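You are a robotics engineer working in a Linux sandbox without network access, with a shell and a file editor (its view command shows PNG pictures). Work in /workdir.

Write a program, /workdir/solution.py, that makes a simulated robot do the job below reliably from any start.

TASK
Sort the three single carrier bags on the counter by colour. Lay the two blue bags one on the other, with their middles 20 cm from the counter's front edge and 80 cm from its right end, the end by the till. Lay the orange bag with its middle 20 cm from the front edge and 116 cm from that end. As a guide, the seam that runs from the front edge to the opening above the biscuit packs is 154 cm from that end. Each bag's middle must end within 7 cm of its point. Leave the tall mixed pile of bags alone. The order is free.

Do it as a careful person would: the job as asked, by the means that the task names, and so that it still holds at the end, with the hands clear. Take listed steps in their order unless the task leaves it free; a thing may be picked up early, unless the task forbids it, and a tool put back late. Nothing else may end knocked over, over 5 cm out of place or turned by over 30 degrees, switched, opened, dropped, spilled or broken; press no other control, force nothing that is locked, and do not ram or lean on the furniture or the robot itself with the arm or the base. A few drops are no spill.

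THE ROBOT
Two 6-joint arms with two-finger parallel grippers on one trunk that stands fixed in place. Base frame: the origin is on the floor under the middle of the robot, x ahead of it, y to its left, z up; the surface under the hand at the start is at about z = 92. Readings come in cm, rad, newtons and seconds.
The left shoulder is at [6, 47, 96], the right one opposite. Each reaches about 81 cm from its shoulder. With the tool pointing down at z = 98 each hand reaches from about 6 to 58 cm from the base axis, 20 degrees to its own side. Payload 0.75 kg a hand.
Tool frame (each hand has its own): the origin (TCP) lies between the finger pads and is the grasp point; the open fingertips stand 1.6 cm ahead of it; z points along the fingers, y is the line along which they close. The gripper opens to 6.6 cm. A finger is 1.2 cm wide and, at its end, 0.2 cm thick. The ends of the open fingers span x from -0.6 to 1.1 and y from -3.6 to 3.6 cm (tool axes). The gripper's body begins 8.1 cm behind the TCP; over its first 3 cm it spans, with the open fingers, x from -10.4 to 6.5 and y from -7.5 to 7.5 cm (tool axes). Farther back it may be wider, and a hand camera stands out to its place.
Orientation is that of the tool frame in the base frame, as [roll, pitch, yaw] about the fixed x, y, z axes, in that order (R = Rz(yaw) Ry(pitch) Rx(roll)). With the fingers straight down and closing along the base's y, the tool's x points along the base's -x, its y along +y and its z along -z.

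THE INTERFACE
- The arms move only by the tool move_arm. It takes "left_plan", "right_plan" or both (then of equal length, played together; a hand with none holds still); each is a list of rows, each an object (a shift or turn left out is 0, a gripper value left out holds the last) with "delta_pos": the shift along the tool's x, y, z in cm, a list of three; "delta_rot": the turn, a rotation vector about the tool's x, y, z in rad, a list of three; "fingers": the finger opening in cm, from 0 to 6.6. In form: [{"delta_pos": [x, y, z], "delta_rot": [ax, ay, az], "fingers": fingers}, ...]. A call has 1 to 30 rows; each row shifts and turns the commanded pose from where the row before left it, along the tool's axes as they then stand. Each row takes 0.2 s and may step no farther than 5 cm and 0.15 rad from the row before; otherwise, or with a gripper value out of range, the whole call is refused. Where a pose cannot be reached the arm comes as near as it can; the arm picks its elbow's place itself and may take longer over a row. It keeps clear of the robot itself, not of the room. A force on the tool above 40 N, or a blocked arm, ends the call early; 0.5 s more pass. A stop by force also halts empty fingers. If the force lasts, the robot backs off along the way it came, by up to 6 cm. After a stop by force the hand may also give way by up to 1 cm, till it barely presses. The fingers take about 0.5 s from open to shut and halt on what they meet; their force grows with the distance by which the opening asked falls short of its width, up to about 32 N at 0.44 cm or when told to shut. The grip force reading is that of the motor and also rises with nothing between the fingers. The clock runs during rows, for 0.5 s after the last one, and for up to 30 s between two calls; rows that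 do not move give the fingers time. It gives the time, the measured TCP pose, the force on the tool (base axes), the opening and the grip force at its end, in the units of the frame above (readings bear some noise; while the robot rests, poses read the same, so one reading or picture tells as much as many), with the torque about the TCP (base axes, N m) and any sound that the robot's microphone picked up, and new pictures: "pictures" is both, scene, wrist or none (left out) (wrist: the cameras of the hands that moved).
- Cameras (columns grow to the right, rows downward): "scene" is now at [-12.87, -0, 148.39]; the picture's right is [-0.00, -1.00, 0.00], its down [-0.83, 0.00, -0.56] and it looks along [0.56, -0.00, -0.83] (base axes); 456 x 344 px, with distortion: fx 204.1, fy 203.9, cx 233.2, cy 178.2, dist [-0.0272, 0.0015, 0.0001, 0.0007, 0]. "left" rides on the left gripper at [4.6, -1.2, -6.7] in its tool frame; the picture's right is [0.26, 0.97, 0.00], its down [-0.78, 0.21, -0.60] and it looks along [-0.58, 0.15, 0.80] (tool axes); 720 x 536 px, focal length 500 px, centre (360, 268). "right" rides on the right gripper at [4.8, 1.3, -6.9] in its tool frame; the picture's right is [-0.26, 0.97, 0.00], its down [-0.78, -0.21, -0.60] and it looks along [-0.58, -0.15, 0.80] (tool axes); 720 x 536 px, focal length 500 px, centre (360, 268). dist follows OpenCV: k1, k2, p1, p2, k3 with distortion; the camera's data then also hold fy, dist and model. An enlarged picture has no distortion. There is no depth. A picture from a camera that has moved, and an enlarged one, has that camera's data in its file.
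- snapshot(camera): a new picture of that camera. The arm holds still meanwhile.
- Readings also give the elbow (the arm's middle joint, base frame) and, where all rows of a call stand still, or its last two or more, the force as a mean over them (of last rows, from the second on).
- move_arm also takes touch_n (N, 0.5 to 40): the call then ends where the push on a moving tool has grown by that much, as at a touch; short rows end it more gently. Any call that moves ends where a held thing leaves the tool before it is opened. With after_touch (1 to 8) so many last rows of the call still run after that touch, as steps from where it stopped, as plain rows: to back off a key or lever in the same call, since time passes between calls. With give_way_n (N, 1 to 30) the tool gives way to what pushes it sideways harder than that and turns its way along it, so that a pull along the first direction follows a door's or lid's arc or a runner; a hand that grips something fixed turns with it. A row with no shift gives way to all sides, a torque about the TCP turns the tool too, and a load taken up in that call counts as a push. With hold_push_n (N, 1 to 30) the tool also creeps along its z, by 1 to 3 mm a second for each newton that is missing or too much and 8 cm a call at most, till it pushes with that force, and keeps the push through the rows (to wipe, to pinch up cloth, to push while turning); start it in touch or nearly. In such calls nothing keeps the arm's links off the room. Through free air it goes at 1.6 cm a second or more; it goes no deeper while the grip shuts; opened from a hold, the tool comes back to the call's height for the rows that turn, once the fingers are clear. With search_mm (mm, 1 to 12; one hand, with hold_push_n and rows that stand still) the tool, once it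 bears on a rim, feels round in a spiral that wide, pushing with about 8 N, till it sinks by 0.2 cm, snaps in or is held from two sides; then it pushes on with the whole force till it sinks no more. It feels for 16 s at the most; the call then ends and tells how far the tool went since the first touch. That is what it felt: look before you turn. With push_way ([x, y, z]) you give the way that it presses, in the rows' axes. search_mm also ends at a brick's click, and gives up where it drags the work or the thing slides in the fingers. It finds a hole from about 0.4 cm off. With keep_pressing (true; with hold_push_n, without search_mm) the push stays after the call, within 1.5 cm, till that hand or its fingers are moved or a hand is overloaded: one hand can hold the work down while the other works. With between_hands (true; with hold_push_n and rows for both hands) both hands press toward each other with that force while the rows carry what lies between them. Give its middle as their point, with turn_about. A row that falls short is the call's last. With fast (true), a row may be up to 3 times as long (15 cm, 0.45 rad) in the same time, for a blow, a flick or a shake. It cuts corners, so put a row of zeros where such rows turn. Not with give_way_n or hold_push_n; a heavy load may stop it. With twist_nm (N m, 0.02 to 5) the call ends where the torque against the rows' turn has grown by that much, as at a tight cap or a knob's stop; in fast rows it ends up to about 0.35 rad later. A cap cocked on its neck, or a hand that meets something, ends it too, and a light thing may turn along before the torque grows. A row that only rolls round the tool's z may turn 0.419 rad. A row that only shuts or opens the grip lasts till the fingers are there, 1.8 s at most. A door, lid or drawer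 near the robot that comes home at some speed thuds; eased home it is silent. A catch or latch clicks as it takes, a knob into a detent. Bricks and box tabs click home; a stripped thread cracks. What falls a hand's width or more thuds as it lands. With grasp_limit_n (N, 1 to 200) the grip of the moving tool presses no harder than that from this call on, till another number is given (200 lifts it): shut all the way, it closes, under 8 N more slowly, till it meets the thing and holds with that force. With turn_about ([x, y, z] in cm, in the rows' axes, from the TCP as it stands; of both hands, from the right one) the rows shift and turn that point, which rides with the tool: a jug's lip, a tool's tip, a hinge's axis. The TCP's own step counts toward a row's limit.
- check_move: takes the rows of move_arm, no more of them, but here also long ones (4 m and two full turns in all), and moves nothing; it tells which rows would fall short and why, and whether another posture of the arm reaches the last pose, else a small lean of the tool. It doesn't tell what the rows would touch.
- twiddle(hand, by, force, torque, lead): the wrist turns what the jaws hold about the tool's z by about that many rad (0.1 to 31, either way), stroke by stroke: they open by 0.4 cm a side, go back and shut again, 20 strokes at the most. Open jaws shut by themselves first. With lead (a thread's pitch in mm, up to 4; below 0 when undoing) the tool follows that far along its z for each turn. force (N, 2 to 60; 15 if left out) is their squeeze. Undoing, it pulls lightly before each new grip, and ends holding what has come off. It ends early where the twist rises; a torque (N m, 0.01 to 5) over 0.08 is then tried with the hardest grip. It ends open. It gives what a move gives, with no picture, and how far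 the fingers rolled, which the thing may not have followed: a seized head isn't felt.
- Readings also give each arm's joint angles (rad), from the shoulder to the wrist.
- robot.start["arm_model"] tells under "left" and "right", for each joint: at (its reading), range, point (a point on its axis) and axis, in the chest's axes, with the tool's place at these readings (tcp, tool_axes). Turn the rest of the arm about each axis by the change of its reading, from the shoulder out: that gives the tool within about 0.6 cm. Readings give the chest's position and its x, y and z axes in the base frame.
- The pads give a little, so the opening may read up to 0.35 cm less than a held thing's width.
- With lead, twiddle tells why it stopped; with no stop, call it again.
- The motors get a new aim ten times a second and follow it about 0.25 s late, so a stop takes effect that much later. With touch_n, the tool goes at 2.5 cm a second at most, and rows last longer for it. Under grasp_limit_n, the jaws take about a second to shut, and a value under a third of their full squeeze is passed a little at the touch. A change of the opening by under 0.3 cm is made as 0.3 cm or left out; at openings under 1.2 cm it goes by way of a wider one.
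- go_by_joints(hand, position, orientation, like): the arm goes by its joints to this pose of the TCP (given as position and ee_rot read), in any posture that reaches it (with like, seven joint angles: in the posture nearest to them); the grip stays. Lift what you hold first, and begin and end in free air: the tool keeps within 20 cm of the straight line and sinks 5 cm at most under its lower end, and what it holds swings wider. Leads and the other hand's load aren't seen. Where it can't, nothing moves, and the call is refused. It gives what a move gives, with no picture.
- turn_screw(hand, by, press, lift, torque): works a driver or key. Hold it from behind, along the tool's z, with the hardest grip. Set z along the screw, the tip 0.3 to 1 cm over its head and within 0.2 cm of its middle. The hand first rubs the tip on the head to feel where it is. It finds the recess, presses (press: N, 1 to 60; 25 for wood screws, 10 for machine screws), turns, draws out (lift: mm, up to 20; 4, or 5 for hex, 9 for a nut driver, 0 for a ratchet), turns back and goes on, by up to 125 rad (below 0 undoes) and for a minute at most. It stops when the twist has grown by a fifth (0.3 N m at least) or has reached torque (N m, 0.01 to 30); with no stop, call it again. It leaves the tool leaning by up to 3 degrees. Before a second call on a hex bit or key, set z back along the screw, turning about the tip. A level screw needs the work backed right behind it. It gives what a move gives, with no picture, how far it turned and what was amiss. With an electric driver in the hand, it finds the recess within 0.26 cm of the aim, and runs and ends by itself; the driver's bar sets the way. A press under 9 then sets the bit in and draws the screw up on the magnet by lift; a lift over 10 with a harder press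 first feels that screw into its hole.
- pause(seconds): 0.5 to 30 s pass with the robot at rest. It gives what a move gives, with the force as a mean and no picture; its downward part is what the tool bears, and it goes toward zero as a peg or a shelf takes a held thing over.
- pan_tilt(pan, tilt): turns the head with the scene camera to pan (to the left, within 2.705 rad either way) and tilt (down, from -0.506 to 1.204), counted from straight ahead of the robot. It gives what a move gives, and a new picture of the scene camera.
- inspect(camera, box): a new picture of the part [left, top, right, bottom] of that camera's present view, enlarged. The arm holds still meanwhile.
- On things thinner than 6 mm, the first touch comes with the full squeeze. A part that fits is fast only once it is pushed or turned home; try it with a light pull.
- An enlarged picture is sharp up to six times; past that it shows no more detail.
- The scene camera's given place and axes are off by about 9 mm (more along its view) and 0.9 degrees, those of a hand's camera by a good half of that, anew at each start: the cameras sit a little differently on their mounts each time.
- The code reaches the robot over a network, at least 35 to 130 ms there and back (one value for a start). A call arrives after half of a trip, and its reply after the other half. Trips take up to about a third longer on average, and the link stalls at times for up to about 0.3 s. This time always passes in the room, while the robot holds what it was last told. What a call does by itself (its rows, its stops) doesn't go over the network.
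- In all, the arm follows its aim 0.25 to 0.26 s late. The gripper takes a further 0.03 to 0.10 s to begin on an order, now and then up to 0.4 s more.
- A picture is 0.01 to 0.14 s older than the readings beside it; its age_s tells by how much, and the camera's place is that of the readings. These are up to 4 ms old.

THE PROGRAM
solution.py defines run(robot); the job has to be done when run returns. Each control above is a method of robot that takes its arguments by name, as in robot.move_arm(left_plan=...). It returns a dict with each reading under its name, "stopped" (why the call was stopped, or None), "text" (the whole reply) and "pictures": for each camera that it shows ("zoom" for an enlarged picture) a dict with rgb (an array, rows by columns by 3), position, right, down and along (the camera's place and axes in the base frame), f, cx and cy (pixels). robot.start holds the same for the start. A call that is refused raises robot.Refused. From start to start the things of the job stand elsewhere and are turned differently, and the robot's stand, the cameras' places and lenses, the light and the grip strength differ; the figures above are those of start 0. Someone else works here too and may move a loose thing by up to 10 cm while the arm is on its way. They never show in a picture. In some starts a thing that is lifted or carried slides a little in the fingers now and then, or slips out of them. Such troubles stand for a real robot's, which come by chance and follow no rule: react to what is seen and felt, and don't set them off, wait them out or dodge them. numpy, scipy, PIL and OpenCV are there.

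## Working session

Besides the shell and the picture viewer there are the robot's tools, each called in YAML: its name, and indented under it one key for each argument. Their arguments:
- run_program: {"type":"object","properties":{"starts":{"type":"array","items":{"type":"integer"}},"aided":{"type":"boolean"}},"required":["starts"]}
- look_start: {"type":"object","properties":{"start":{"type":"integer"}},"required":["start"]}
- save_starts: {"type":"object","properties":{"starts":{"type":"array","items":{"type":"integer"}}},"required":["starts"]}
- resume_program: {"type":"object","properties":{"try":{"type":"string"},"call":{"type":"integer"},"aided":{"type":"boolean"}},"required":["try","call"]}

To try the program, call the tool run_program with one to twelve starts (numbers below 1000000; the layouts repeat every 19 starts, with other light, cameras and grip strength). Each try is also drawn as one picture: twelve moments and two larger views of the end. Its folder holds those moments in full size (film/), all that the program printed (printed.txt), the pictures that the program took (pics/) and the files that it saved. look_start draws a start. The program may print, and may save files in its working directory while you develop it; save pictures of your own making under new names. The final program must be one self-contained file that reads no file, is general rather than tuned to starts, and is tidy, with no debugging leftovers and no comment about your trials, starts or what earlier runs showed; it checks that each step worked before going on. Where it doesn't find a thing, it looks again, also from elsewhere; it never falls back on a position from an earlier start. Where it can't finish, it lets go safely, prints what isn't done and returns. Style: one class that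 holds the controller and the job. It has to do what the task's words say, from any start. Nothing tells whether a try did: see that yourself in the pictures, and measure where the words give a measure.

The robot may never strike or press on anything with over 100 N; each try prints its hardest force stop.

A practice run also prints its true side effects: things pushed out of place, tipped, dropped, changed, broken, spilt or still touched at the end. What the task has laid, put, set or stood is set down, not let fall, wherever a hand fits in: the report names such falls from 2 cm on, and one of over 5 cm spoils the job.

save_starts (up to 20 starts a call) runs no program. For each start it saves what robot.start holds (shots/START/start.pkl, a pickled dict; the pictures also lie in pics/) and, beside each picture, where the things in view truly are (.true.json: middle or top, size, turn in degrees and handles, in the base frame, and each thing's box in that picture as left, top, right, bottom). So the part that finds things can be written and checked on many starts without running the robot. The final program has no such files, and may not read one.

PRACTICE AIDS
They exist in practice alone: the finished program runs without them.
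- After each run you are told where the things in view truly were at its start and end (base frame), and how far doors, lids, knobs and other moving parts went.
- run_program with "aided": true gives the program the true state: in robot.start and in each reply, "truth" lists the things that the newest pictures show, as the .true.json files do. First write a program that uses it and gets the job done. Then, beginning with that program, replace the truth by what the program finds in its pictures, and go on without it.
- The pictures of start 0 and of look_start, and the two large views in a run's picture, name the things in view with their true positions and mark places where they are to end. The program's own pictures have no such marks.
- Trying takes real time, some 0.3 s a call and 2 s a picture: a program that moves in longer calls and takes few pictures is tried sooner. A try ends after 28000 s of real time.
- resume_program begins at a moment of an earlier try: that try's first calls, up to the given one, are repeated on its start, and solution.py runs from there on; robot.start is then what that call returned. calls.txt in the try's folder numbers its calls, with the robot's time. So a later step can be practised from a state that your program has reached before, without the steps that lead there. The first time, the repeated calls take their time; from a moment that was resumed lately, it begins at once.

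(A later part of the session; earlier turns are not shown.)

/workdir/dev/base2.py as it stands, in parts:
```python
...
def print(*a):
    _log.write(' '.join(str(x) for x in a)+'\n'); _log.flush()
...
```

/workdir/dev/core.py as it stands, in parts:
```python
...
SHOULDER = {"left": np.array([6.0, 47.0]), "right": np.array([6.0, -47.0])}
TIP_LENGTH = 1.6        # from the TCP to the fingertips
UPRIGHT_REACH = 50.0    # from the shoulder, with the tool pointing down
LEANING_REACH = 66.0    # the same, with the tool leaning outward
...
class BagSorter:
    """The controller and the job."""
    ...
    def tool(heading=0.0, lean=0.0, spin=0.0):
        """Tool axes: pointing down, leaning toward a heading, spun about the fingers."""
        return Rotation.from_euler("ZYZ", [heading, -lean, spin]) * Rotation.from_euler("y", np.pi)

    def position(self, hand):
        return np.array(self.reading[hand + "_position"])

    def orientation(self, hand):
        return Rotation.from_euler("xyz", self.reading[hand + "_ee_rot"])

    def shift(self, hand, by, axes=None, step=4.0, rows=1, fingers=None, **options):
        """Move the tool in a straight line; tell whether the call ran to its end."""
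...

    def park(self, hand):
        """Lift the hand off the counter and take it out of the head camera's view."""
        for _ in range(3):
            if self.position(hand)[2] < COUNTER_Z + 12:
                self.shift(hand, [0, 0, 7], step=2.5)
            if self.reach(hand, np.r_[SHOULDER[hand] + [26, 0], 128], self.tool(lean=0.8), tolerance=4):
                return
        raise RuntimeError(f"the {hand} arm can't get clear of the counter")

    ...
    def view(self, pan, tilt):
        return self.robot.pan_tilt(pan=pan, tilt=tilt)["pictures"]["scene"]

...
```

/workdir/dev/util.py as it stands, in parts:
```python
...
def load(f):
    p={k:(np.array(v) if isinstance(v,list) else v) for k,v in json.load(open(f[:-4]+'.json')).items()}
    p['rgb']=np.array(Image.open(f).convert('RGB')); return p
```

run_program:
  starts: [115,12,218]

```text
start 115: the program ran to its end; ended at 3 s after 2 calls; force stops 1, the hardest at 40 N; side effects: none; picture: runs/027_start115/film.png
truly, at the start (base frame, cm): carrier bag middle [58.0, 1.0, 92.1], its own corners [[39.4, 15.7, 92.1], [39.4, -13.7, 92.1], [73.4, -13.8, 92.1], [73.4, 15.7, 92.1]], 100% lying open; packing counter top [64.0, -37.5, 92.0], turned -90.0 degrees; carrier bag middle [60.0, -34.0, 92.1], its own corners [[41.1, -19.6, 92.1], [41.7, -49.1, 92.1], [75.6, -48.5, 92.1], [75.1, -19.0, 92.1]], 100% lying open; carrier bag middle [43.0, -69.0, 92.1], its own corners [[24.0, -54.8, 92.1], [24.8, -84.3, 92.1], [58.8, -83.3, 92.1], [58.0, -53.8, 92.1]], 100% lying open; spares drawer middle [34.2, 9.0, 82.8], slid to 0.0 (shut 0.0, open 25.0); stationery drawer middle [34.2, -36.5, 82.8], slid to 0.0 (shut 0.0, open 25.0)
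truly, at the end (base frame, cm): carrier bag middle [58.0, 1.0, 92.1], its own corners [[39.4, 15.7, 92.1], [39.4, -13.7, 92.1], [73.4, -13.8, 92.1], [73.4, 15.7, 92.1]], 100% lying open; packing counter top [64.0, -37.5, 92.0], turned -90.0 degrees; carrier bag middle [60.0, -34.0, 92.1], its own corners [[41.1, -19.6, 92.1], [41.7, -49.1, 92.1], [75.6, -48.5, 92.1], [75.1, -19.0, 92.1]], 100% lying open; carrier bag middle [43.0, -69.0, 92.1], its own corners [[24.0, -54.8, 92.1], [24.8, -84.3, 92.1], [58.8, -83.3, 92.1], [58.0, -53.8, 92.1]], 100% lying open; spares drawer middle [34.2, 9.0, 82.8], slid to 0.0 (shut 0.0, open 25.0)
truly, parts that move: spares drawer slides from 0 (shut) to 250 (open) mm: 0 at the start, 0 to 0 on the way, 0 at the end; stationery drawer slides from 0 (shut) to 250 (open) mm: 0 at the start, 0 to 0 on the way, 0 at the end
left [1.108, 0.845, 0.0, 0.178, 0.0, 2.136, 1.107]
1.6 stopped (left hand): the force on the tool passed its limit at 40 N (the readings are from after the stop); the commanded pose is now the measured one [ 40.27  13.1  116.18] [-3.044, 0.099, 3.127] [0.778, 0.702, 0.0, 0.101, 0.003, 2.201, 0.763]
right [0.342, -0.171, 0.0, 1.508, 0.0, 1.813, 0.339]
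2.9 None [ 32.37 -46.86 127.5 ] [3.136, 0.775, 3.14] [0.005, -0.595, 0.0, 1.538, 0.0, 1.424, 0.003]
right_finger_force: 0.0
right_joint angles: [0.005, -0.595, 0.0, 1.538, 0.0, 1.424, 0.003]
right_elbow: [-5.9, -47.1, 124.21]
chest position: [-0.0, -0.0, 96.0]
chest axes: [[1.0, -0.0001, 0.0], [0.0001, 1.0, 0.0], [0.0, 0.0, 1.0]]
head pan, tilt: [-0.117, 0.761]
stops so far: 1, the hardest at 40 N

start 12: the program ran to its end; ended at 4 s after 2 calls; force stops 0; side effects: none; picture: runs/027_start12/film.png
truly, at the start (base frame, cm): carrier bag middle [63.0, 1.0, 92.1], its own corners [[44.4, 15.7, 92.1], [44.4, -13.7, 92.1], [78.4, -13.8, 92.1], [78.4, 15.7, 92.1]], 100% lying open; packing counter top [69.0, -37.5, 92.0], turned -90.0 degrees; carrier bag middle [65.0, -34.0, 92.1], its own corners [[46.1, -19.6, 92.1], [46.7, -49.1, 92.1], [80.6, -48.5, 92.1], [80.1, -19.0, 92.1]], 100% lying open; carrier bag middle [48.0, -69.0, 92.1], its own corners [[29.0, -54.8, 92.1], [29.8, -84.3, 92.1], [63.8, -83.3, 92.1], [63.0, -53.8, 92.1]], 100% lying open; spares drawer middle [39.2, 9.0, 82.8], slid to 0.0 (shut 0.0, open 25.0); stationery drawer middle [39.2, -36.5, 82.8], slid to 0.0 (shut 0.0, open 25.0)
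truly, at the end (base frame, cm): carrier bag middle [63.0, 1.0, 92.1], its own corners [[44.4, 15.7, 92.1], [44.4, -13.7, 92.1], [78.4, -13.8, 92.1], [78.4, 15.7, 92.1]], 100% lying open; packing counter top [69.0, -37.5, 92.0], turned -90.0 degrees; carrier bag middle [65.0, -34.0, 92.1], its own corners [[46.1, -19.6, 92.1], [46.7, -49.1, 92.1], [80.6, -48.5, 92.1], [80.1, -19.0, 92.1]], 100% lying open; carrier bag middle [48.0, -69.0, 92.1], its own corners [[29.0, -54.8, 92.1], [29.8, -84.3, 92.1], [63.8, -83.3, 92.1], [63.0, -53.8, 92.1]], 100% lying open
truly, parts that move: spares drawer slides from 0 (shut) to 250 (open) mm: 0 at the start, 0 to 0 on the way, 0 at the end; stationery drawer slides from 0 (shut) to 250 (open) mm: 0 at the start, 0 to 0 on the way, 0 at the end
left [1.108, 0.841, 0.0, 0.178, 0.002, 2.135, 1.108]
2.4 None [ 40.3  46.4 135.8] [-3.124, 0.629, -3.13] [0.017, 0.276, 0.0, 0.017, 0.002, 2.22, 0.023]
right [0.639, -0.147, 0.0, 1.421, 0.003, 1.874, 0.637]
3.9 None [ 32.44 -46.86 127.52] [3.133, 0.773, 3.136] [0.003, -0.592, 0.0, 1.536, 0.002, 1.426, 0.005]
0.02, 0.4, 0.0]
right_opening: 6.6
right_finger_force: 0.0
right_joint angles: [0.003, -0.592, 0.0, 1.536, 0.002, 1.426, 0.005]
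right_elbow: [-5.82, -47.0, 124.2]
chest position: [0.01, 0.01, 96.0]
chest axes: [[1.0, -0.0001, 0.0], [0.0001, 1.0, 0.0], [0.0, 0.0, 1.0]]
head pan, tilt: [-0.136, 0.925]

start 218: the program ran to its end; ended at 4 s after 2 calls; force stops 0; side effects: none; picture: runs/027_start218/film.png
truly, at the start (base frame, cm): carrier bag middle [58.0, 1.0, 92.1], its own corners [[39.4, 15.7, 92.1], [39.4, -13.7, 92.1], [73.4, -13.8, 92.1], [73.4, 15.7, 92.1]], 100% lying open; packing counter top [64.0, -37.5, 92.0], turned -90.0 degrees; carrier bag middle [60.0, -34.0, 92.1], its own corners [[41.1, -19.6, 92.1], [41.7, -49.1, 92.1], [75.6, -48.5, 92.1], [75.1, -19.0, 92.1]], 100% lying open; carrier bag middle [43.0, -69.0, 92.1], its own corners [[24.0, -54.8, 92.1], [24.8, -84.3, 92.1], [58.8, -83.3, 92.1], [58.0, -53.8, 92.1]], 100% lying open; spares drawer middle [34.2, 9.0, 82.8], slid to 0.0 (shut 0.0, open 25.0); stationery drawer middle [34.2, -36.5, 82.8], slid to 0.0 (shut 0.0, open 25.0)
truly, at the end (base frame, cm): carrier bag middle [58.0, 1.0, 92.1], its own corners [[39.4, 15.7, 92.1], [39.4, -13.7, 92.1], [73.4, -13.8, 92.1], [73.4, 15.7, 92.1]], 100% lying open; packing counter top [64.0, -37.5, 92.0], turned -90.0 degrees; carrier bag middle [60.0, -34.0, 92.1], its own corners [[41.1, -19.6, 92.1], [41.7, -49.1, 92.1], [75.6, -48.5, 92.1], [75.1, -19.0, 92.1]], 100% lying open; carrier bag middle [43.0, -69.0, 92.1], its own corners [[24.0, -54.8, 92.1], [24.8, -84.3, 92.1], [58.8, -83.3, 92.1], [58.0, -53.8, 92.1]], 100% lying open
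truly, parts that move: spares drawer slides from 0 (shut) to 250 (open) mm: 0 at the start, 0 to 0 on the way, 0 at the end; stationery drawer slides from 0 (shut) to 250 (open) mm: 0 at the start, 0 to 0 on the way, 0 at the end
left [1.108, 0.815, 0.0, 0.222, 0.0, 2.112, 1.107]
2.3 None [ 32.52  46.95 127.49] [3.138, 0.771, 3.136] [0.002, -0.59, 0.0, 1.534, 0.0, 1.426, -0.003]
right [0.34, -0.166, 0.0, 1.503, -0.002, 1.813, 0.337]
3.6 None [ 32.3  -46.81 127.6 ] [3.136, 0.779, 3.136] [0.014, -0.597, 0.0, 1.538, -0.009, 1.422, 0.014]
.39, 0.06]
right_opening: 6.59
right_finger_force: 0.1
right_joint angles: [0.014, -0.597, 0.0, 1.538, -0.009, 1.422, 0.014]
right_elbow: [-5.99, -47.18, 124.2]
chest position: [0.02, -0.01, 95.99]
chest axes: [[1.0, -0.0001, 0.0], [0.0001, 1.0, 0.0], [0.0, 0.0, 1.0]]
head pan, tilt: [-0.141, 0.771]
```

```bash
cd /workdir && grep -n -A14 "def run" runs/016_start12/solution.py | head -50; cat runs/016_start12/calls.txt | head -5; cat runs/016_start12/printed.txt | head; python3 - <<'EOF'
import pickle
D=pickle.load(open('runs/016_start12/D.pkl','rb'))
print(D['W']['text'][:700])
EOF
```

```text
52:def run(robot):
53-    b=C(robot); D={'truth':robot.start.get('truth')}
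54-    for h,y in (('left',52),('right',-50)):
55-        b.go(h,[b.p(h)[0],b.p(h)[1],116])
56-        b.go(h,[32,y,128],pose(0,45,0),fingers=0)
57-    for k,(pan,tilt) in dict(L=(0.6,0.75),M=(0.05,0.8),W=(-0.5,0.8),R=(-0.95,0.65)).items():
58-        D[k]=robot.pan_tilt(pan=pan,tilt=tilt)
59-        if k in 'LR':
60-            D[k+'z']=robot.inspect(camera='scene',box=[114,86,342,258])
61-    pickle.dump(D,open('D.pkl','wb'))
1 0.8 s move_arm
2 4.7 s move_arm
3 5.5 s move_arm
4 7.5 s move_arm
5 9.1 s pan_tilt
time: 12.0
left_position: [31.73, 52.76, 127.74]
left_ee_rot: [-3.093, 0.789, -3.105]
left_contact_force: [-2.1, -2.2, -3.7]
left_ft_torque: [-0.01, 0.14, 0.04]
left_opening: 0.0
left_finger_force: 25.3
left_joint angles: [-0.496, -0.574, 0.0, 1.525, 0.367, 1.48, -0.377]
left_elbow: [-3.89, 41.61, 124.41]
right_position: [32.26, -50.22, 128.08]
right_ee_rot: [3.122, 0.773, 3.126]
right_contact_force: [5.5, 0.1, 8.1]
right_ft_torque: [0.02, 0.35, -0.04]
right_opening: 0.0
right_finger_force: 23.2
right_joint angles: [-0.269, -0.574, 0.0, 1.503, 0.197, 1.461, -0.206]
right_elbow: [-4.92, -44.01, 124.39]
chest position: [0.01, 0.01, 96.0]
chest axes: [[1.0, 0.0, 0.0], [0.0, 1.0, 0.0], [0.0, 0.0
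```

```bash
cd /workdir && cat dev/core.py > solution.py && cat >> solution.py <<'EOF'

def run(robot):
    np.set_printoptions(suppress=True,precision=2)
    s = BagSorter(robot); hand='left'
    def show(n): print(n, s.reading["time"], (s.reading.get("stopped") or '')[:30], s.position(hand), s.reading[hand + "_joint angles"], s.reading[hand+'_contact_force'], [l[:150] for l in s.reading['text'].split('\n') if 'reach' in l])
    show('start')
    s.shift(hand,[0,0,4]); show('up')
    s.shift(hand,np.r_[SHOULDER[hand] + [26, 0], 128]-s.position(hand),s.tool(lean=0.8)); show('park')
EOF
```

```text
(no output)
```

run_program:
  starts: [115,12]

```text
start 115: the program ran to its end; ended at 3 s after 2 calls; force stops 1, the hardest at 40 N; side effects: none; picture: runs/028_start115/film.png
truly, at the start (base frame, cm): carrier bag middle [58.0, 1.0, 92.1], its own corners [[39.4, 15.7, 92.1], [39.4, -13.7, 92.1], [73.4, -13.8, 92.1], [73.4, 15.7, 92.1]], 100% lying open; packing counter top [64.0, -37.5, 92.0], turned -90.0 degrees; carrier bag middle [60.0, -34.0, 92.1], its own corners [[41.1, -19.6, 92.1], [41.7, -49.1, 92.1], [75.6, -48.5, 92.1], [75.1, -19.0, 92.1]], 100% lying open; carrier bag middle [43.0, -69.0, 92.1], its own corners [[24.0, -54.8, 92.1], [24.8, -84.3, 92.1], [58.8, -83.3, 92.1], [58.0, -53.8, 92.1]], 100% lying open; spares drawer middle [34.2, 9.0, 82.8], slid to 0.0 (shut 0.0, open 25.0); stationery drawer middle [34.2, -36.5, 82.8], slid to 0.0 (shut 0.0, open 25.0)
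truly, at the end (base frame, cm): carrier bag middle [58.0, 1.0, 92.1], its own corners [[39.4, 15.7, 92.1], [39.4, -13.7, 92.1], [73.4, -13.8, 92.1], [73.4, 15.7, 92.1]], 100% lying open; packing counter top [64.0, -37.5, 92.0], turned -90.0 degrees; carrier bag middle [60.0, -34.0, 92.1], its own corners [[41.1, -19.6, 92.1], [41.7, -49.1, 92.1], [75.6, -48.5, 92.1], [75.1, -19.0, 92.1]], 100% lying open; carrier bag middle [43.0, -69.0, 92.1], its own corners [[24.0, -54.8, 92.1], [24.8, -84.3, 92.1], [58.8, -83.3, 92.1], [58.0, -53.8, 92.1]], 100% lying open; spares drawer middle [34.2, 9.0, 82.8], slid to 0.0 (shut 0.0, open 25.0); stationery drawer middle [34.2, -36.5, 82.8], slid to 0.0 (shut 0.0, open 25.0)
truly, parts that move: spares drawer slides from 0 (shut) to 250 (open) mm: 0 at the start, 0 to 0 on the way, 0 at the end; stationery drawer slides from 0 (shut) to 250 (open) mm: 0 at the start, 0 to 0 on the way, 0 at the end
start 0.0  [ 29.05   0.77 107.15] [1.108, 0.845, 0.0, 0.178, 0.0, 2.136, 1.107] [-0.7, 1.8, -1.6] []
up 1.3  [ 29.08   0.84 107.15] [1.108, 0.845, 0.0, 0.178, -0.003, 2.138, 1.107] [-0.4, 1.5, -1.7] ['left hand out of reach, approached as far as the arm can: row 1 (row 1: the arm is stretched; short by 4.0 cm and 0.0 rad)']
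park 2.5 stopped in row 2 (left hand):  [ 29.77   1.94 108.5 ] [1.1, 0.874, 0.0, 0.061, -0.044, 2.208, 1.075] [2.6, -4.5, 3.5] []

start 12: the program ran to its end; ended at 4 s after 2 calls; force stops 0; side effects: none; picture: runs/028_start12/film.png
truly, at the start (base frame, cm): carrier bag middle [63.0, 1.0, 92.1], its own corners [[44.4, 15.7, 92.1], [44.4, -13.7, 92.1], [78.4, -13.8, 92.1], [78.4, 15.7, 92.1]], 100% lying open; packing counter top [69.0, -37.5, 92.0], turned -90.0 degrees; carrier bag middle [65.0, -34.0, 92.1], its own corners [[46.1, -19.6, 92.1], [46.7, -49.1, 92.1], [80.6, -48.5, 92.1], [80.1, -19.0, 92.1]], 100% lying open; carrier bag middle [48.0, -69.0, 92.1], its own corners [[29.0, -54.8, 92.1], [29.8, -84.3, 92.1], [63.8, -83.3, 92.1], [63.0, -53.8, 92.1]], 100% lying open; spares drawer middle [39.2, 9.0, 82.8], slid to 0.0 (shut 0.0, open 25.0); stationery drawer middle [39.2, -36.5, 82.8], slid to 0.0 (shut 0.0, open 25.0)
truly, at the end (base frame, cm): carrier bag middle [63.0, 1.0, 92.1], its own corners [[44.4, 15.7, 92.1], [44.4, -13.7, 92.1], [78.4, -13.8, 92.1], [78.4, 15.7, 92.1]], 100% lying open; packing counter top [69.0, -37.5, 92.0], turned -90.0 degrees; carrier bag middle [65.0, -34.0, 92.1], its own corners [[46.1, -19.6, 92.1], [46.7, -49.1, 92.1], [80.6, -48.5, 92.1], [80.1, -19.0, 92.1]], 100% lying open; carrier bag middle [48.0, -69.0, 92.1], its own corners [[29.0, -54.8, 92.1], [29.8, -84.3, 92.1], [63.8, -83.3, 92.1], [63.0, -53.8, 92.1]], 100% lying open; stationery drawer middle [39.2, -36.5, 82.8], slid to 0.0 (shut 0.0, open 25.0)
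truly, parts that move: spares drawer slides from 0 (shut) to 250 (open) mm: 0 at the start, 0 to 0 on the way, 0 at the end; stationery drawer slides from 0 (shut) to 250 (open) mm: 0 at the start, 0 to 0 on the way, 0 at the end
start 0.0  [ 29.03   0.76 107.28] [1.108, 0.841, 0.0, 0.178, 0.002, 2.135, 1.108] [0.3, 1.5, -0.7] []
up 0.8  [ 29.07   0.84 107.09] [1.108, 0.843, 0.0, 0.182, -0.002, 2.136, 1.108] [-0.3, 0.3, -3.1] ['left hand out of reach, approached as far as the arm can: row 1 (row 1: the arm is stretched; short by 3.7 cm and 0.0 rad)']
park 4.3  [ 39.77  47.58 136.25] [-0.061, 0.264, 0.0, 0.017, 0.093, 2.22, 0.024] [-5.2, -0.2, -21.7] []
```

```bash
cd /workdir && sed -n 1,51p runs/016_start12/solution.py
```

```text
import numpy as np, pickle, cv2
from scipy.spatial.transform import Rotation as Rot
_log=open('log.txt','w')
def print(*a):
    _log.write(' '.join(str(x) for x in a)+'\n'); _log.flush()
def pose(heading=0.,lean=0.,spin=0.):
    return Rot.from_euler('ZYZ',[heading,-lean,spin],degrees=True).as_matrix()@np.diag([-1.,1,-1])
class C:
    def __init__(s,robot): s.robot=robot; s.r=robot.start; s.last={}; s.v=True
    def p(s,h): return np.array(s.r[h+'_position'])
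    def R(s,h): return Rot.from_euler('xyz',s.r[h+'_ee_rot']).as_matrix()
    def shift(s,h,d,R=None,step=4.,n=1,fingers=None,**k):
        R0=s.R(h); d=np.array(d,float); rv=np.zeros(3) if R is None else Rot.from_matrix(R0.T@R).as_rotvec()
        n=max(n,int(np.ceil(max(np.linalg.norm(d)/step,np.linalg.norm(rv)/0.12))))
        rows=[]
        for i in range(n):
            row={'delta_pos':((R0@Rot.from_rotvec(rv*i/n).as_matrix()).T@d/n).tolist(),'delta_rot':(rv/n).tolist()}
            if fingers is not None: row['fingers']=fingers
            rows.append(row)
        tgt=s.p(h)+d
        r=s.r=s.robot.move_arm(**{h+'_plan':rows},**k)
        if s.v:
            extra=[l[:170] for l in r['text'].split('\n') if not l.startswith(('time','left_','right_','chest','head pan','left joints','right joints'))]
            print(h[0],tgt.round(1),'->',s.p(h).round(1),'Fz',r[h+'_contact_force'][2],'op',r[h+'_opening'],extra or '')
            s.tb()
        return r
    def go(s,h,p,R=None,**k): return s.shift(h,np.array(p)-s.p(h),R,**k)
    def bags(s): return [x for x in s.r.get('truth',[]) if x['name']=='carrier bag']
    def bag(s,xy): return min(s.bags(),key=lambda x:np.linalg.norm(np.array(x['centre'][:2])-xy))
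    def tb(s):
        for x in s.bags():
            k=str(np.round(np.array(x['centre'])*2))+str(np.round(x['own_corners']))
            c=np.array(x['own_corners']); d=c[3]-c[0]+c[2]-c[1]
            if k not in s.last: print('      bag',x['centre'],'yaw %.0f'%np.degrees(np.arctan2(d[1],d[0])),'c0',c[0],'z',c[:,2],x['lies_open'],'top',x['top_z'])
            s.last[k]=1
    def drag(s,h,a,d,R,push=5,fingers=0):
        s.go(h,[*s.p(h)[:2],max(99,s.p(h)[2])],fingers=fingers)
        s.go(h,[*a,98],R)
        s.go(h,[*a,94],R,n=4)
        s.shift(h,[0,0,0],n=6,hold_push_n=push)
        s.shift(h,[*d,0],step=1.2,hold_push_n=push)
        s.shift(h,[0,0,6],n=3)
def drag2(b,h,a,d,spin0,turn,push=5,fingers=0):
    b.v=False
    b.go(h,[*b.p(h)[:2],max(99,b.p(h)[2])],fingers=fingers)
    b.go(h,[*a,98],pose(0,0,spin0))
    b.go(h,[*a,94],pose(0,0,spin0),n=4)
    b.shift(h,[0,0,0],n=6,hold_push_n=push)
    b.v=True
    b.shift(h,[*d,0],Rot.from_euler('z',turn,degrees=True).as_matrix()@b.R(h),step=1.2,n=int(abs(turn)/4)+1,hold_push_n=push)
    b.shift(h,[0,0,6],n=3)
```

```bash
cd /workdir && cat dev/core.py > solution.py && cat >> solution.py <<'EOF'

def run(robot):
    np.set_printoptions(suppress=True,precision=2)
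    s = BagSorter(robot); hand='left'
    f=open('log.txt','w')
    def show(n): print(n, s.reading["time"], (s.reading.get("stopped") or '')[:30], s.position(hand), s.reading[hand + "_joint angles"], s.reading[hand+'_contact_force'], [l[60:150] for l in s.reading['text'].split('\n') if 'reach' in l],file=f,flush=True)
    show('start')
    def out():
        w=s.position(hand)-s.orientation(hand).apply([0,0,20])-np.r_[SHOULDER[hand],96]; return w/np.linalg.norm(w)
    for d in (0.2,0.4,0.8,1.5,2.5):
        s.shift(hand,out()*d); show('out %.1f'%d)
    for d in (0.3,0.3,0.5,0.5):
        s.shift(hand,-out()*d); show('in %.1f'%d)
    for d in (0.4,0.8,1.5,2.5,4):
        s.shift(hand,out()*d); show('out %.1f'%d)
    s.shift(hand,-out()*4); show('in 4')
    s.shift(hand,-out()*4); show('in 4')
EOF
```

```text
(no output)
```

run_program:
  starts: [115,12]

```text
start 115: the program ran to its end; ended at 17 s after 16 calls; force stops 2, the hardest at 40 N; side effects: none; picture: runs/029_start115/film.png
truly, at the start (base frame, cm): carrier bag middle [58.0, 1.0, 92.1], its own corners [[39.4, 15.7, 92.1], [39.4, -13.7, 92.1], [73.4, -13.8, 92.1], [73.4, 15.7, 92.1]], 100% lying open; packing counter top [64.0, -37.5, 92.0], turned -90.0 degrees; carrier bag middle [60.0, -34.0, 92.1], its own corners [[41.1, -19.6, 92.1], [41.7, -49.1, 92.1], [75.6, -48.5, 92.1], [75.1, -19.0, 92.1]], 100% lying open; carrier bag middle [43.0, -69.0, 92.1], its own corners [[24.0, -54.8, 92.1], [24.8, -84.3, 92.1], [58.8, -83.3, 92.1], [58.0, -53.8, 92.1]], 100% lying open; spares drawer middle [34.2, 9.0, 82.8], slid to 0.0 (shut 0.0, open 25.0); stationery drawer middle [34.2, -36.5, 82.8], slid to 0.0 (shut 0.0, open 25.0)
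truly, at the end (base frame, cm): carrier bag middle [58.0, 1.0, 92.1], its own corners [[39.4, 15.7, 92.1], [39.4, -13.7, 92.1], [73.4, -13.8, 92.1], [73.4, 15.7, 92.1]], 100% lying open; packing counter top [64.0, -37.5, 92.0], turned -90.0 degrees; carrier bag middle [60.0, -34.0, 92.1], its own corners [[41.1, -19.6, 92.1], [41.7, -49.1, 92.1], [75.6, -48.5, 92.1], [75.1, -19.0, 92.1]], 100% lying open; carrier bag middle [43.0, -69.0, 92.1], its own corners [[24.0, -54.8, 92.1], [24.8, -84.3, 92.1], [58.8, -83.3, 92.1], [58.0, -53.8, 92.1]], 100% lying open; spares drawer middle [34.2, 9.0, 82.8], slid to 0.0 (shut 0.0, open 25.0); stationery drawer middle [34.2, -36.5, 82.8], slid to 0.0 (shut 0.0, open 25.0)
truly, parts that move: spares drawer slides from 0 (shut) to 250 (open) mm: 0 at the start, 0 to 0 on the way, 0 at the end; stationery drawer slides from 0 (shut) to 250 (open) mm: 0 at the start, 0 to 0 on the way, 0 at the end

start 12: the program ran to its end; ended at 13 s after 16 calls; force stops 0; side effects: none; picture: runs/029_start12/film.png
truly, at the start (base frame, cm): carrier bag middle [63.0, 1.0, 92.1], its own corners [[44.4, 15.7, 92.1], [44.4, -13.7, 92.1], [78.4, -13.8, 92.1], [78.4, 15.7, 92.1]], 100% lying open; packing counter top [69.0, -37.5, 92.0], turned -90.0 degrees; carrier bag middle [65.0, -34.0, 92.1], its own corners [[46.1, -19.6, 92.1], [46.7, -49.1, 92.1], [80.6, -48.5, 92.1], [80.1, -19.0, 92.1]], 100% lying open; carrier bag middle [48.0, -69.0, 92.1], its own corners [[29.0, -54.8, 92.1], [29.8, -84.3, 92.1], [63.8, -83.3, 92.1], [63.0, -53.8, 92.1]], 100% lying open; spares drawer middle [39.2, 9.0, 82.8], slid to 0.0 (shut 0.0, open 25.0); stationery drawer middle [39.2, -36.5, 82.8], slid to 0.0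 (shut 0.0, open 25.0)
truly, at the end (base frame, cm): carrier bag middle [63.0, 1.0, 92.1], its own corners [[44.4, 15.7, 92.1], [44.4, -13.7, 92.1], [78.4, -13.8, 92.1], [78.4, 15.7, 92.1]], 100% lying open; packing counter top [69.0, -37.5, 92.0], turned -90.0 degrees; carrier bag middle [65.0, -34.0, 92.1], its own corners [[46.1, -19.6, 92.1], [46.7, -49.1, 92.1], [80.6, -48.5, 92.1], [80.1, -19.0, 92.1]], 100% lying open; carrier bag middle [48.0, -69.0, 92.1], its own corners [[29.0, -54.8, 92.1], [29.8, -84.3, 92.1], [63.8, -83.3, 92.1], [63.0, -53.8, 92.1]], 100% lying open; spares drawer middle [39.2, 9.0, 82.8], slid to 0.0 (shut 0.0, open 25.0); stationery drawer middle [39.2, -36.5, 82.8], slid to 0.0 (shut 0.0, open 25.0)
truly, parts that move: spares drawer slides from 0 (shut) to 250 (open) mm: 0 at the start, 0 to 0 on the way, 0 at the end; stationery drawer slides from 0 (shut) to 250 (open) mm: 0 at the start, 0 to 0 on the way, 0 at the end
```

```bash
cd /workdir && cat runs/029*/log.txt
```

```text
start 0.0  [ 29.05   0.77 107.15] [1.108, 0.845, 0.0, 0.178, 0.0, 2.136, 1.107] [-0.7, 1.8, -1.6] []
out 0.2 1.3  [ 29.08   0.84 107.18] [1.108, 0.841, 0.0, 0.185, -0.003, 2.135, 1.107] [0.7, 0.2, 0.5] []
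out 0.4 2.1  [ 29.07   0.83 107.19] [1.108, 0.841, 0.0, 0.183, -0.003, 2.135, 1.107] [0.7, 0.1, 1.0] ['w 1 (row 1: the arm is stretched; short by 0.6 cm and 0.0 rad)']
out 0.8 2.9  [ 29.07   0.83 107.19] [1.108, 0.841, 0.0, 0.183, -0.003, 2.135, 1.107] [0.7, -0.7, 1.7] ['w 1 (row 1: the arm is stretched; short by 0.7 cm and 0.0 rad)']
out 1.5 3.7  [ 29.06   0.83 107.2 ] [1.108, 0.841, 0.0, 0.183, -0.003, 2.135, 1.107] [1.1, 0.4, 1.8] ['w 1 (row 1: the arm is stretched; short by 1.5 cm and 0.0 rad)']
out 2.5 4.5  [ 29.06   0.83 107.21] [1.108, 0.841, 0.0, 0.183, -0.003, 2.135, 1.107] [1.2, -0.4, 0.8] ['w 1 (row 1: the arm is stretched; short by 2.5 cm and 0.0 rad)']
in 0.3 6.6 stopped in row 1 (left hand):  [ 28.93   1.07 107.03] [1.108, 0.901, 0.0, 0.068, -0.003, 2.201, 1.107] [-5.0, 8.8, -7.9] []
in 0.3 7.4  [ 29.08   0.82 106.29] [1.108, 0.897, 0.0, 0.103, -0.003, 2.182, 1.107] [-4.9, 9.9, -12.2] []
in 0.5 8.2  [ 28.88   1.22 107.  ] [1.108, 0.902, 0.0, 0.066, -0.003, 2.211, 1.107] [4.6, -11.1, 6.1] []
in 0.5 9.0  [ 28.88   1.23 107.02] [1.108, 0.902, 0.0, 0.065, -0.003, 2.211, 1.107] [5.2, -10.2, 6.9] []
out 0.4 9.8  [ 28.88   1.23 107.03] [1.108, 0.902, 0.0, 0.065, -0.003, 2.211, 1.107] [4.3, -9.7, 6.3] []
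out 0.8 10.6  [ 28.9    1.22 107.08] [1.108, 0.904, 0.0, 0.058, -0.003, 2.213, 1.107] [10.1, -19.8, 13.9] []
out 1.5 11.5  [ 29.11   0.78 106.05] [1.108, 0.894, 0.0, 0.119, -0.003, 2.173, 1.107] [-5.3, 8.4, -13.1] ['w 1 (row 1: the arm is stretched; short by 1.4 cm and 0.0 rad)']
out 2.5 12.3  [ 29.13   0.75 106.04] [1.108, 0.887, 0.0, 0.136, -0.003, 2.164, 1.107] [-2.2, 6.3, -11.5] ['w 1 (row 1: the arm is stretched; short by 2.5 cm and 0.0 rad)']
out 4.0 13.1  [ 29.12   0.75 106.06] [1.108, 0.885, 0.0, 0.136, -0.003, 2.164, 1.107] [-1.5, 4.8, -10.8] ['w 1 (row 1: the arm is stretched; short by 3.9 cm and 0.0 rad)']
in 4 15.2 stopped in row 1 (left hand):  [ 29.08   0.86 106.14] [1.108, 0.899, 0.0, 0.108, -0.003, 2.182, 1.107] [-5.4, 9.7, -13.3] []
in 4 16.5  [ 27.81   3.46 104.04] [1.108, 0.531, 0.0, 0.869, -0.003, 1.803, 1.107] [8.3, -15.6, 4.2] []
start 0.0  [ 29.03   0.76 107.28] [1.108, 0.841, 0.0, 0.178, 0.002, 2.135, 1.108] [0.3, 1.5, -0.7] []
out 0.2 0.8  [ 29.08   0.8  107.29] [1.108, 0.84, 0.0, 0.182, -0.002, 2.133, 1.108] [0.2, -1.1, -0.1] []
out 0.4 1.6  [ 29.08   0.8  107.29] [1.108, 0.84, 0.0, 0.182, -0.002, 2.133, 1.108] [0.0, -0.9, 0.8] ['w 1 (row 1: joint 5 at its end (1 is at the shoulder); short by 0.6 cm and 0.0 rad)']
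out 0.8 2.4  [ 29.13   0.65 107.1 ] [1.108, 0.843, 0.0, 0.182, -0.002, 2.128, 1.108] [0.1, 0.0, -2.4] ['w 1 (row 1: the arm is stretched; short by 0.7 cm and 0.0 rad)']
out 1.5 3.1  [ 29.13   0.64 107.09] [1.108, 0.843, 0.0, 0.182, -0.002, 2.128, 1.108] [0.4, 1.4, -1.4] ['w 1 (row 1: the arm is stretched; short by 1.5 cm and 0.0 rad)']
out 2.5 3.9  [ 29.13   0.64 107.08] [1.108, 0.843, 0.0, 0.182, -0.002, 2.128, 1.108] [-0.7, 0.8, -2.0] ['w 1 (row 1: the arm is stretched; short by 2.6 cm and 0.0 rad)']
in 0.3 4.7  [ 28.94   1.06 107.71] [1.108, 0.901, 0.0, 0.04, -0.002, 2.206, 1.108] [5.7, -12.6, 13.0] []
in 0.3 5.5  [ 28.94   1.04 107.63] [1.108, 0.906, 0.0, 0.031, -0.002, 2.21, 1.108] [7.5, -16.1, 14.0] []
in 0.5 6.3  [ 28.94   1.04 107.63] [1.108, 0.906, 0.0, 0.031, -0.002, 2.21, 1.108] [7.1, -14.6, 13.8] []
in 0.5 7.0  [ 28.94   1.04 107.63] [1.108, 0.906, 0.0, 0.03, -0.002, 2.21, 1.108] [7.2, -14.2, 12.2] []
out 0.4 7.8  [ 28.94   1.04 107.63] [1.108, 0.906, 0.0, 0.03, -0.002, 2.21, 1.108] [6.4, -13.1, 12.3] []
out 0.8 8.6  [ 28.94   1.04 107.63] [1.108, 0.906, 0.0, 0.03, -0.002, 2.21, 1.108] [5.9, -11.1, 11.8] []
out 1.5 9.4  [ 29.23   0.47 105.92] [1.108, 0.901, 0.0, 0.11, -0.002, 2.162, 1.108] [-5.0, 9.9, -12.9] ['w 1 (row 1: the arm is stretched; short by 1.0 cm and 0.0 rad)']
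out 2.5 10.2  [ 29.24   0.45 105.88] [1.108, 0.895, 0.0, 0.124, -0.002, 2.155, 1.108] [-4.1, 8.4, -12.7] ['w 1 (row 1: the arm is stretched; short by 2.5 cm and 0.0 rad)']
out 4.0 10.9  [ 29.24   0.45 105.89] [1.108, 0.894, 0.0, 0.124, -0.002, 2.155, 1.108] [-4.0, 7.1, -12.0] ['w 1 (row 1: the arm is stretched; short by 2.1 cm and 0.0 rad)']
in 4 12.3  [ 28.97   1.   107.64] [1.108, 0.906, 0.0, 0.031, -0.002, 2.206, 1.108] [8.0, -15.6, 14.3] []
in 4 13.0  [ 28.97   1.   107.64] [1.108, 0.906, 0.0, 0.031, -0.002, 2.206, 1.108] [7.9, -15.0, 13.5] []
```

```bash
cd /workdir && python3 - <<'EOF'
s=open('dev/core.py').read()
s=s.replace('''    def park(self, hand):
        """Lift the hand off the counter and take it out of the head camera's view."""
        for _ in range(3):
''','''    def bend_elbow(self, hand):
        """Draw in an arm that is stretched. Its elbow bends the right way only if the tool tips inward."""
        for _ in range(4):
            if self.reading[hand + "_joint angles"][3] > 0.45:
                return
            outward = np.r_[self.position(hand)[:2] - SHOULDER[hand], 0]
            outward /= np.linalg.norm(outward)
            tipped = Rotation.from_rotvec(0.3 * np.cross([0, 0, 1], outward)) * self.orientation(hand)
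            self.shift(hand, -8 * outward, tipped, rows=4)

    def park(self, hand):
        """Lift the hand off the counter and take it out of the head camera's view."""
        for _ in range(3):
''')
open('dev/core.py','w').write(s)
EOF
cat dev/core.py > solution.py && cat >> solution.py <<'EOF'

def run(robot):
    np.set_printoptions(suppress=True,precision=2)
    f=open('log.txt','w'); hand='left'
    class D(BagSorter):
        def shift(s,*a,**k):
            o=super().shift(*a,**k)
            print(s.reading["time"], (s.reading.get("stopped") or '')[:30], s.position(hand), s.reading[hand + "_joint angles"], s.reading[hand+'_contact_force'], [l[60:150] for l in s.reading['text'].split('\n') if 'reach' in l],file=f,flush=True)
            return o
    s = D(robot)
    s.bend_elbow(hand); s.park(hand)
EOF
```

```text
(no output)
```

run_program:
  starts: [115,12,218]

```text
start 115: the program ran to its end; ended at 4 s after 2 calls; force stops 0; side effects: none; picture: runs/030_start115/film.png
truly, at the start (base frame, cm): carrier bag middle [58.0, 1.0, 92.1], its own corners [[39.4, 15.7, 92.1], [39.4, -13.7, 92.1], [73.4, -13.8, 92.1], [73.4, 15.7, 92.1]], 100% lying open; packing counter top [64.0, -37.5, 92.0], turned -90.0 degrees; carrier bag middle [60.0, -34.0, 92.1], its own corners [[41.1, -19.6, 92.1], [41.7, -49.1, 92.1], [75.6, -48.5, 92.1], [75.1, -19.0, 92.1]], 100% lying open; carrier bag middle [43.0, -69.0, 92.1], its own corners [[24.0, -54.8, 92.1], [24.8, -84.3, 92.1], [58.8, -83.3, 92.1], [58.0, -53.8, 92.1]], 100% lying open; spares drawer middle [34.2, 9.0, 82.8], slid to 0.0 (shut 0.0, open 25.0); stationery drawer middle [34.2, -36.5, 82.8], slid to 0.0 (shut 0.0, open 25.0)
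truly, at the end (base frame, cm): carrier bag middle [58.0, 1.0, 92.1], its own corners [[39.4, 15.7, 92.1], [39.4, -13.7, 92.1], [73.4, -13.8, 92.1], [73.4, 15.7, 92.1]], 100% lying open; packing counter top [64.0, -37.5, 92.0], turned -90.0 degrees; carrier bag middle [60.0, -34.0, 92.1], its own corners [[41.1, -19.6, 92.1], [41.7, -49.1, 92.1], [75.6, -48.5, 92.1], [75.1, -19.0, 92.1]], 100% lying open; carrier bag middle [43.0, -69.0, 92.1], its own corners [[24.0, -54.8, 92.1], [24.8, -84.3, 92.1], [58.8, -83.3, 92.1], [58.0, -53.8, 92.1]], 100% lying open; stationery drawer middle [34.2, -36.5, 82.8], slid to 0.0 (shut 0.0, open 25.0)
truly, parts that move: spares drawer slides from 0 (shut) to 250 (open) mm: 0 at the start, 0 to 0 on the way, 0 at the end; stationery drawer slides from 0 (shut) to 250 (open) mm: 0 at the start, 0 to 0 on the way, 0 at the end

start 12: the program ran to its end; ended at 4 s after 2 calls; force stops 0; side effects: none; picture: runs/030_start12/film.png
truly, at the start (base frame, cm): carrier bag middle [63.0, 1.0, 92.1], its own corners [[44.4, 15.7, 92.1], [44.4, -13.7, 92.1], [78.4, -13.8, 92.1], [78.4, 15.7, 92.1]], 100% lying open; packing counter top [69.0, -37.5, 92.0], turned -90.0 degrees; carrier bag middle [65.0, -34.0, 92.1], its own corners [[46.1, -19.6, 92.1], [46.7, -49.1, 92.1], [80.6, -48.5, 92.1], [80.1, -19.0, 92.1]], 100% lying open; carrier bag middle [48.0, -69.0, 92.1], its own corners [[29.0, -54.8, 92.1], [29.8, -84.3, 92.1], [63.8, -83.3, 92.1], [63.0, -53.8, 92.1]], 100% lying open; spares drawer middle [39.2, 9.0, 82.8], slid to 0.0 (shut 0.0, open 25.0); stationery drawer middle [39.2, -36.5, 82.8], slid to 0.0 (shut 0.0, open 25.0)
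truly, at the end (base frame, cm): carrier bag middle [63.0, 1.0, 92.1], its own corners [[44.4, 15.7, 92.1], [44.4, -13.7, 92.1], [78.4, -13.8, 92.1], [78.4, 15.7, 92.1]], 100% lying open; packing counter top [69.0, -37.5, 92.0], turned -90.0 degrees; carrier bag middle [65.0, -34.0, 92.1], its own corners [[46.1, -19.6, 92.1], [46.7, -49.1, 92.1], [80.6, -48.5, 92.1], [80.1, -19.0, 92.1]], 100% lying open; carrier bag middle [48.0, -69.0, 92.1], its own corners [[29.0, -54.8, 92.1], [29.8, -84.3, 92.1], [63.8, -83.3, 92.1], [63.0, -53.8, 92.1]], 100% lying open; stationery drawer middle [39.2, -36.5, 82.8], slid to 0.0 (shut 0.0, open 25.0)
truly, parts that move: spares drawer slides from 0 (shut) to 250 (open) mm: 0 at the start, 0 to 0 on the way, 0 at the end; stationery drawer slides from 0 (shut) to 250 (open) mm: 0 at the start, 0 to 0 on the way, 0 at the end

start 218: the program ran to its end; ended at 5 s after 2 calls; force stops 0; side effects: none; picture: runs/030_start218/film.png
truly, at the start (base frame, cm): carrier bag middle [58.0, 1.0, 92.1], its own corners [[39.4, 15.7, 92.1], [39.4, -13.7, 92.1], [73.4, -13.8, 92.1], [73.4, 15.7, 92.1]], 100% lying open; packing counter top [64.0, -37.5, 92.0], turned -90.0 degrees; carrier bag middle [60.0, -34.0, 92.1], its own corners [[41.1, -19.6, 92.1], [41.7, -49.1, 92.1], [75.6, -48.5, 92.1], [75.1, -19.0, 92.1]], 100% lying open; carrier bag middle [43.0, -69.0, 92.1], its own corners [[24.0, -54.8, 92.1], [24.8, -84.3, 92.1], [58.8, -83.3, 92.1], [58.0, -53.8, 92.1]], 100% lying open; spares drawer middle [34.2, 9.0, 82.8], slid to 0.0 (shut 0.0, open 25.0); stationery drawer middle [34.2, -36.5, 82.8], slid to 0.0 (shut 0.0, open 25.0)
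truly, at the end (base frame, cm): carrier bag middle [58.0, 1.0, 92.1], its own corners [[39.4, 15.7, 92.1], [39.4, -13.7, 92.1], [73.4, -13.8, 92.1], [73.4, 15.7, 92.1]], 100% lying open; packing counter top [64.0, -37.5, 92.0], turned -90.0 degrees; carrier bag middle [60.0, -34.0, 92.1], its own corners [[41.1, -19.6, 92.1], [41.7, -49.1, 92.1], [75.6, -48.5, 92.1], [75.1, -19.0, 92.1]], 100% lying open; carrier bag middle [43.0, -69.0, 92.1], its own corners [[24.0, -54.8, 92.1], [24.8, -84.3, 92.1], [58.8, -83.3, 92.1], [58.0, -53.8, 92.1]], 100% lying open; stationery drawer middle [34.2, -36.5, 82.8], slid to 0.0 (shut 0.0, open 25.0)
truly, parts that move: spares drawer slides from 0 (shut) to 250 (open) mm: 0 at the start, 0 to 0 on the way, 0 at the end; stationery drawer slides from 0 (shut) to 250 (open) mm: 0 at the start, 0 to 0 on the way, 0 at the end
```

resume_program:
  try: "runs/025_start115"
  call: 2

```text
start 115: the program crashed; ended at 10 s after 10 calls; force stops 1, the hardest at 40 N; side effects: none; picture: runs/031_start115/film.png
truly, at the start (base frame, cm): carrier bag middle [58.0, 1.0, 92.1], its own corners [[39.4, 15.7, 92.1], [39.4, -13.7, 92.1], [73.4, -13.8, 92.1], [73.4, 15.7, 92.1]], 100% lying open; packing counter top [64.0, -37.5, 92.0], turned -90.0 degrees; carrier bag middle [60.0, -34.0, 92.1], its own corners [[41.1, -19.6, 92.1], [41.7, -49.1, 92.1], [75.6, -48.5, 92.1], [75.1, -19.0, 92.1]], 100% lying open; carrier bag middle [43.0, -69.0, 92.1], its own corners [[24.0, -54.8, 92.1], [24.8, -84.3, 92.1], [58.8, -83.3, 92.1], [58.0, -53.8, 92.1]], 100% lying open; spares drawer middle [34.2, 9.0, 82.8], slid to 0.0 (shut 0.0, open 25.0); stationery drawer middle [34.2, -36.5, 82.8], slid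 to 0.0 (shut 0.0, open 25.0)
truly, at the end (base frame, cm): carrier bag middle [58.0, 1.0, 92.1], its own corners [[39.4, 15.7, 92.1], [39.4, -13.7, 92.1], [73.4, -13.8, 92.1], [73.4, 15.7, 92.1]], 100% lying open; packing counter top [64.0, -37.5, 92.0], turned -90.0 degrees; carrier bag middle [60.0, -34.0, 92.1], its own corners [[41.1, -19.6, 92.1], [41.7, -49.1, 92.1], [75.6, -48.5, 92.1], [75.1, -19.0, 92.1]], 100% lying open; carrier bag middle [43.0, -69.0, 92.1], its own corners [[24.0, -54.8, 92.1], [24.8, -84.3, 92.1], [58.8, -83.3, 92.1], [58.0, -53.8, 92.1]], 100% lying open; spares drawer middle [34.2, 9.0, 82.8], slid to 0.0 (shut 0.0, open 25.0); stationery drawer middle [34.2, -36.5, 82.8], slid to 0.0 (shut 0.0, open 25.0)
truly, parts that move: spares drawer slides from 0 (shut) to 250 (open) mm: 0 at the start, 0 to 0 on the way, 0 at the end; stationery drawer slides from 0 (shut) to 250 (open) mm: 0 at the start, 0 to 0 on the way, 0 at the end
Traceback (most recent call last):
  File "solution.py", line 607, in run
    s.bend_elbow(hand); s.park(hand)
                        ~~~~~~^^^^^^
  File "solution.py", line 163, in park
    raise RuntimeError(f"the {hand} arm can't get clear of the counter")
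RuntimeError: the left arm can't get clear of the counter
```

```bash
cd /workdir && tail -n 20 runs/03*/log.txt
```

```text
==> runs/030_start115/log.txt <==
1.4  [ 25.7    7.53 106.24] [1.108, 0.578, 0.0, 0.747, 0.0, 2.14, 1.105] [12.8, -24.1, 8.0] []
4.4  [ 31.74  48.3  127.78] [-0.143, -0.604, 0.0, 1.532, 0.12, 1.447, -0.099] [1.2, 0.6, -6.4] []

==> runs/030_start12/log.txt <==
1.4  [ 25.66   7.45 106.32] [1.108, 0.578, 0.0, 0.744, 0.003, 2.138, 1.108] [11.9, -24.5, 7.0] []
4.4  [ 31.93  48.34 127.83] [-0.147, -0.599, 0.0, 1.529, 0.124, 1.445, -0.105] [0.3, 1.3, -5.9] []

==> runs/030_start218/log.txt <==
1.4  [ 25.6    7.54 106.58] [1.11, 0.571, 0.0, 0.747, 0.002, 2.14, 1.114] [12.0, -24.4, 7.2] []
4.5  [ 32.02  48.51 127.98] [-0.164, -0.595, 0.0, 1.524, 0.14, 1.443, -0.112] [1.6, -1.8, -4.2] []

==> runs/031_start115/log.txt <==
2.8  [ 29.74   1.93 108.57] [1.103, 0.873, 0.0, 0.065, -0.052, 2.206, 1.068] [-2.9, 7.2, -5.0] ['w 1 (row 1: joint 3, 5 at its end (1 is at the shoulder); short by 2.1 cm and 0.07 rad)']
3.6  [ 29.73   1.93 108.57] [1.103, 0.873, 0.0, 0.065, -0.052, 2.206, 1.068] [-2.5, 5.9, -4.0] ['w 1 (row 1: joint 3, 5 at its end (1 is at the shoulder); short by 1.9 cm and 0.07 rad)']
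4.4  [ 29.73   1.92 108.56] [1.103, 0.873, 0.0, 0.065, -0.052, 2.206, 1.068] [-1.9, 6.5, -3.5] ['w 1 (row 1: joint 3, 5 at its end (1 is at the shoulder); short by 2.0 cm and 0.07 rad)']
5.2  [ 29.72   1.92 108.56] [1.103, 0.873, 0.0, 0.065, -0.052, 2.206, 1.068] [-1.5, 5.2, -4.2] ['w 1 (row 1: joint 3, 5 at its end (1 is at the shoulder); short by 1.9 cm and 0.07 rad)']
6.0  [ 29.72   1.91 108.56] [1.103, 0.871, 0.0, 0.066, -0.052, 2.206, 1.068] [-2.0, 4.9, -3.9] ['w 1 (row 1: joint 3, 5 at its end (1 is at the shoulder); short by 3.9 cm and 0.052 rad)']
6.8  [ 29.71   1.91 108.56] [1.103, 0.871, 0.0, 0.066, -0.052, 2.204, 1.068] [-2.2, 5.6, -3.8] ['w 1 (row 1: joint 3, 5 at its end (1 is at the shoulder); short by 3.9 cm and 0.052 rad)']
7.6  [ 29.71   1.91 108.55] [1.103, 0.871, 0.0, 0.066, -0.052, 2.204, 1.068] [-1.8, 4.1, -3.3] ['w 1 (row 1: joint 3, 5 at its end (1 is at the shoulder); short by 3.8 cm and 0.052 rad)']
8.4  [ 29.7    1.9  108.55] [1.103, 0.871, 0.0, 0.066, -0.052, 2.204, 1.068] [-2.1, 3.8, -3.2] ['w 1 (row 1: joint 3, 5 at its end (1 is at the shoulder); short by 3.9 cm and 0.052 rad)']
9.2  [ 29.7    1.9  108.55] [1.103, 0.871, 0.0, 0.066, -0.052, 2.204, 1.068] [-1.4, 3.6, -2.6] ['w 1 (row 1: joint 3, 5 at its end (1 is at the shoulder); short by 3.6 cm and 0.052 rad)']
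9.9  [ 29.73   1.89 108.53] [1.103, 0.871, 0.0, 0.066, -0.052, 2.204, 1.068] [-0.7, 3.8, -2.5] ['w 1 (row 1: joint 3, 5 at its end (1 is at the shoulder); short by 3.8 cm and 0.052 rad)']
```

```bash
cd /workdir && python3 - <<'EOF'
s=open('dev/core.py').read()
s=s.replace('''            tipped = Rotation.from_rotvec(0.3 * np.cross([0, 0, 1], outward)) * self.orientation(hand)
            self.shift(hand, -8 * outward, tipped, rows=4)
''','''            now = self.orientation(hand)
            tipped = Rotation.from_rotvec(0.2 * np.cross([0, 0, 1], outward)) * now
            about_wrist = tipped.apply([0, 0, WRIST_LENGTH]) - now.apply([0, 0, WRIST_LENGTH])
            self.shift(hand, about_wrist - 0.4 * outward, tipped, rows=3)
''').replace('''UPRIGHT_REACH = 50.0 ''','''WRIST_LENGTH = 20.0     # from the wrist's joint to the TCP
UPRIGHT_REACH = 50.0 ''').replace('''[3] > 0.45:''','''[3] > 0.35:''')
open('dev/core.py','w').write(s)
EOF
sed -n '/^def run(robot):$/,$p' solution.py | tail -n +3 > dev/tail.py; cat dev/core.py dev/tail.py > solution.py; tail -14 solution.py
```

```text
def run(robot):
    BagSorter(robot).run()

def run(robot):
    np.set_printoptions(suppress=True,precision=2)
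    f=open('log.txt','w'); hand='left'
    class D(BagSorter):
        def shift(s,*a,**k):
            o=super().shift(*a,**k)
            print(s.reading["time"], (s.reading.get("stopped") or '')[:30], s.position(hand), s.reading[hand + "_joint angles"], s.reading[hand+'_contact_force'], [l[60:150] for l in s.reading['text'].split('\n') if 'reach' in l],file=f,flush=True)
            return o
    s = D(robot)
    s.bend_elbow(hand); s.park(hand)
```

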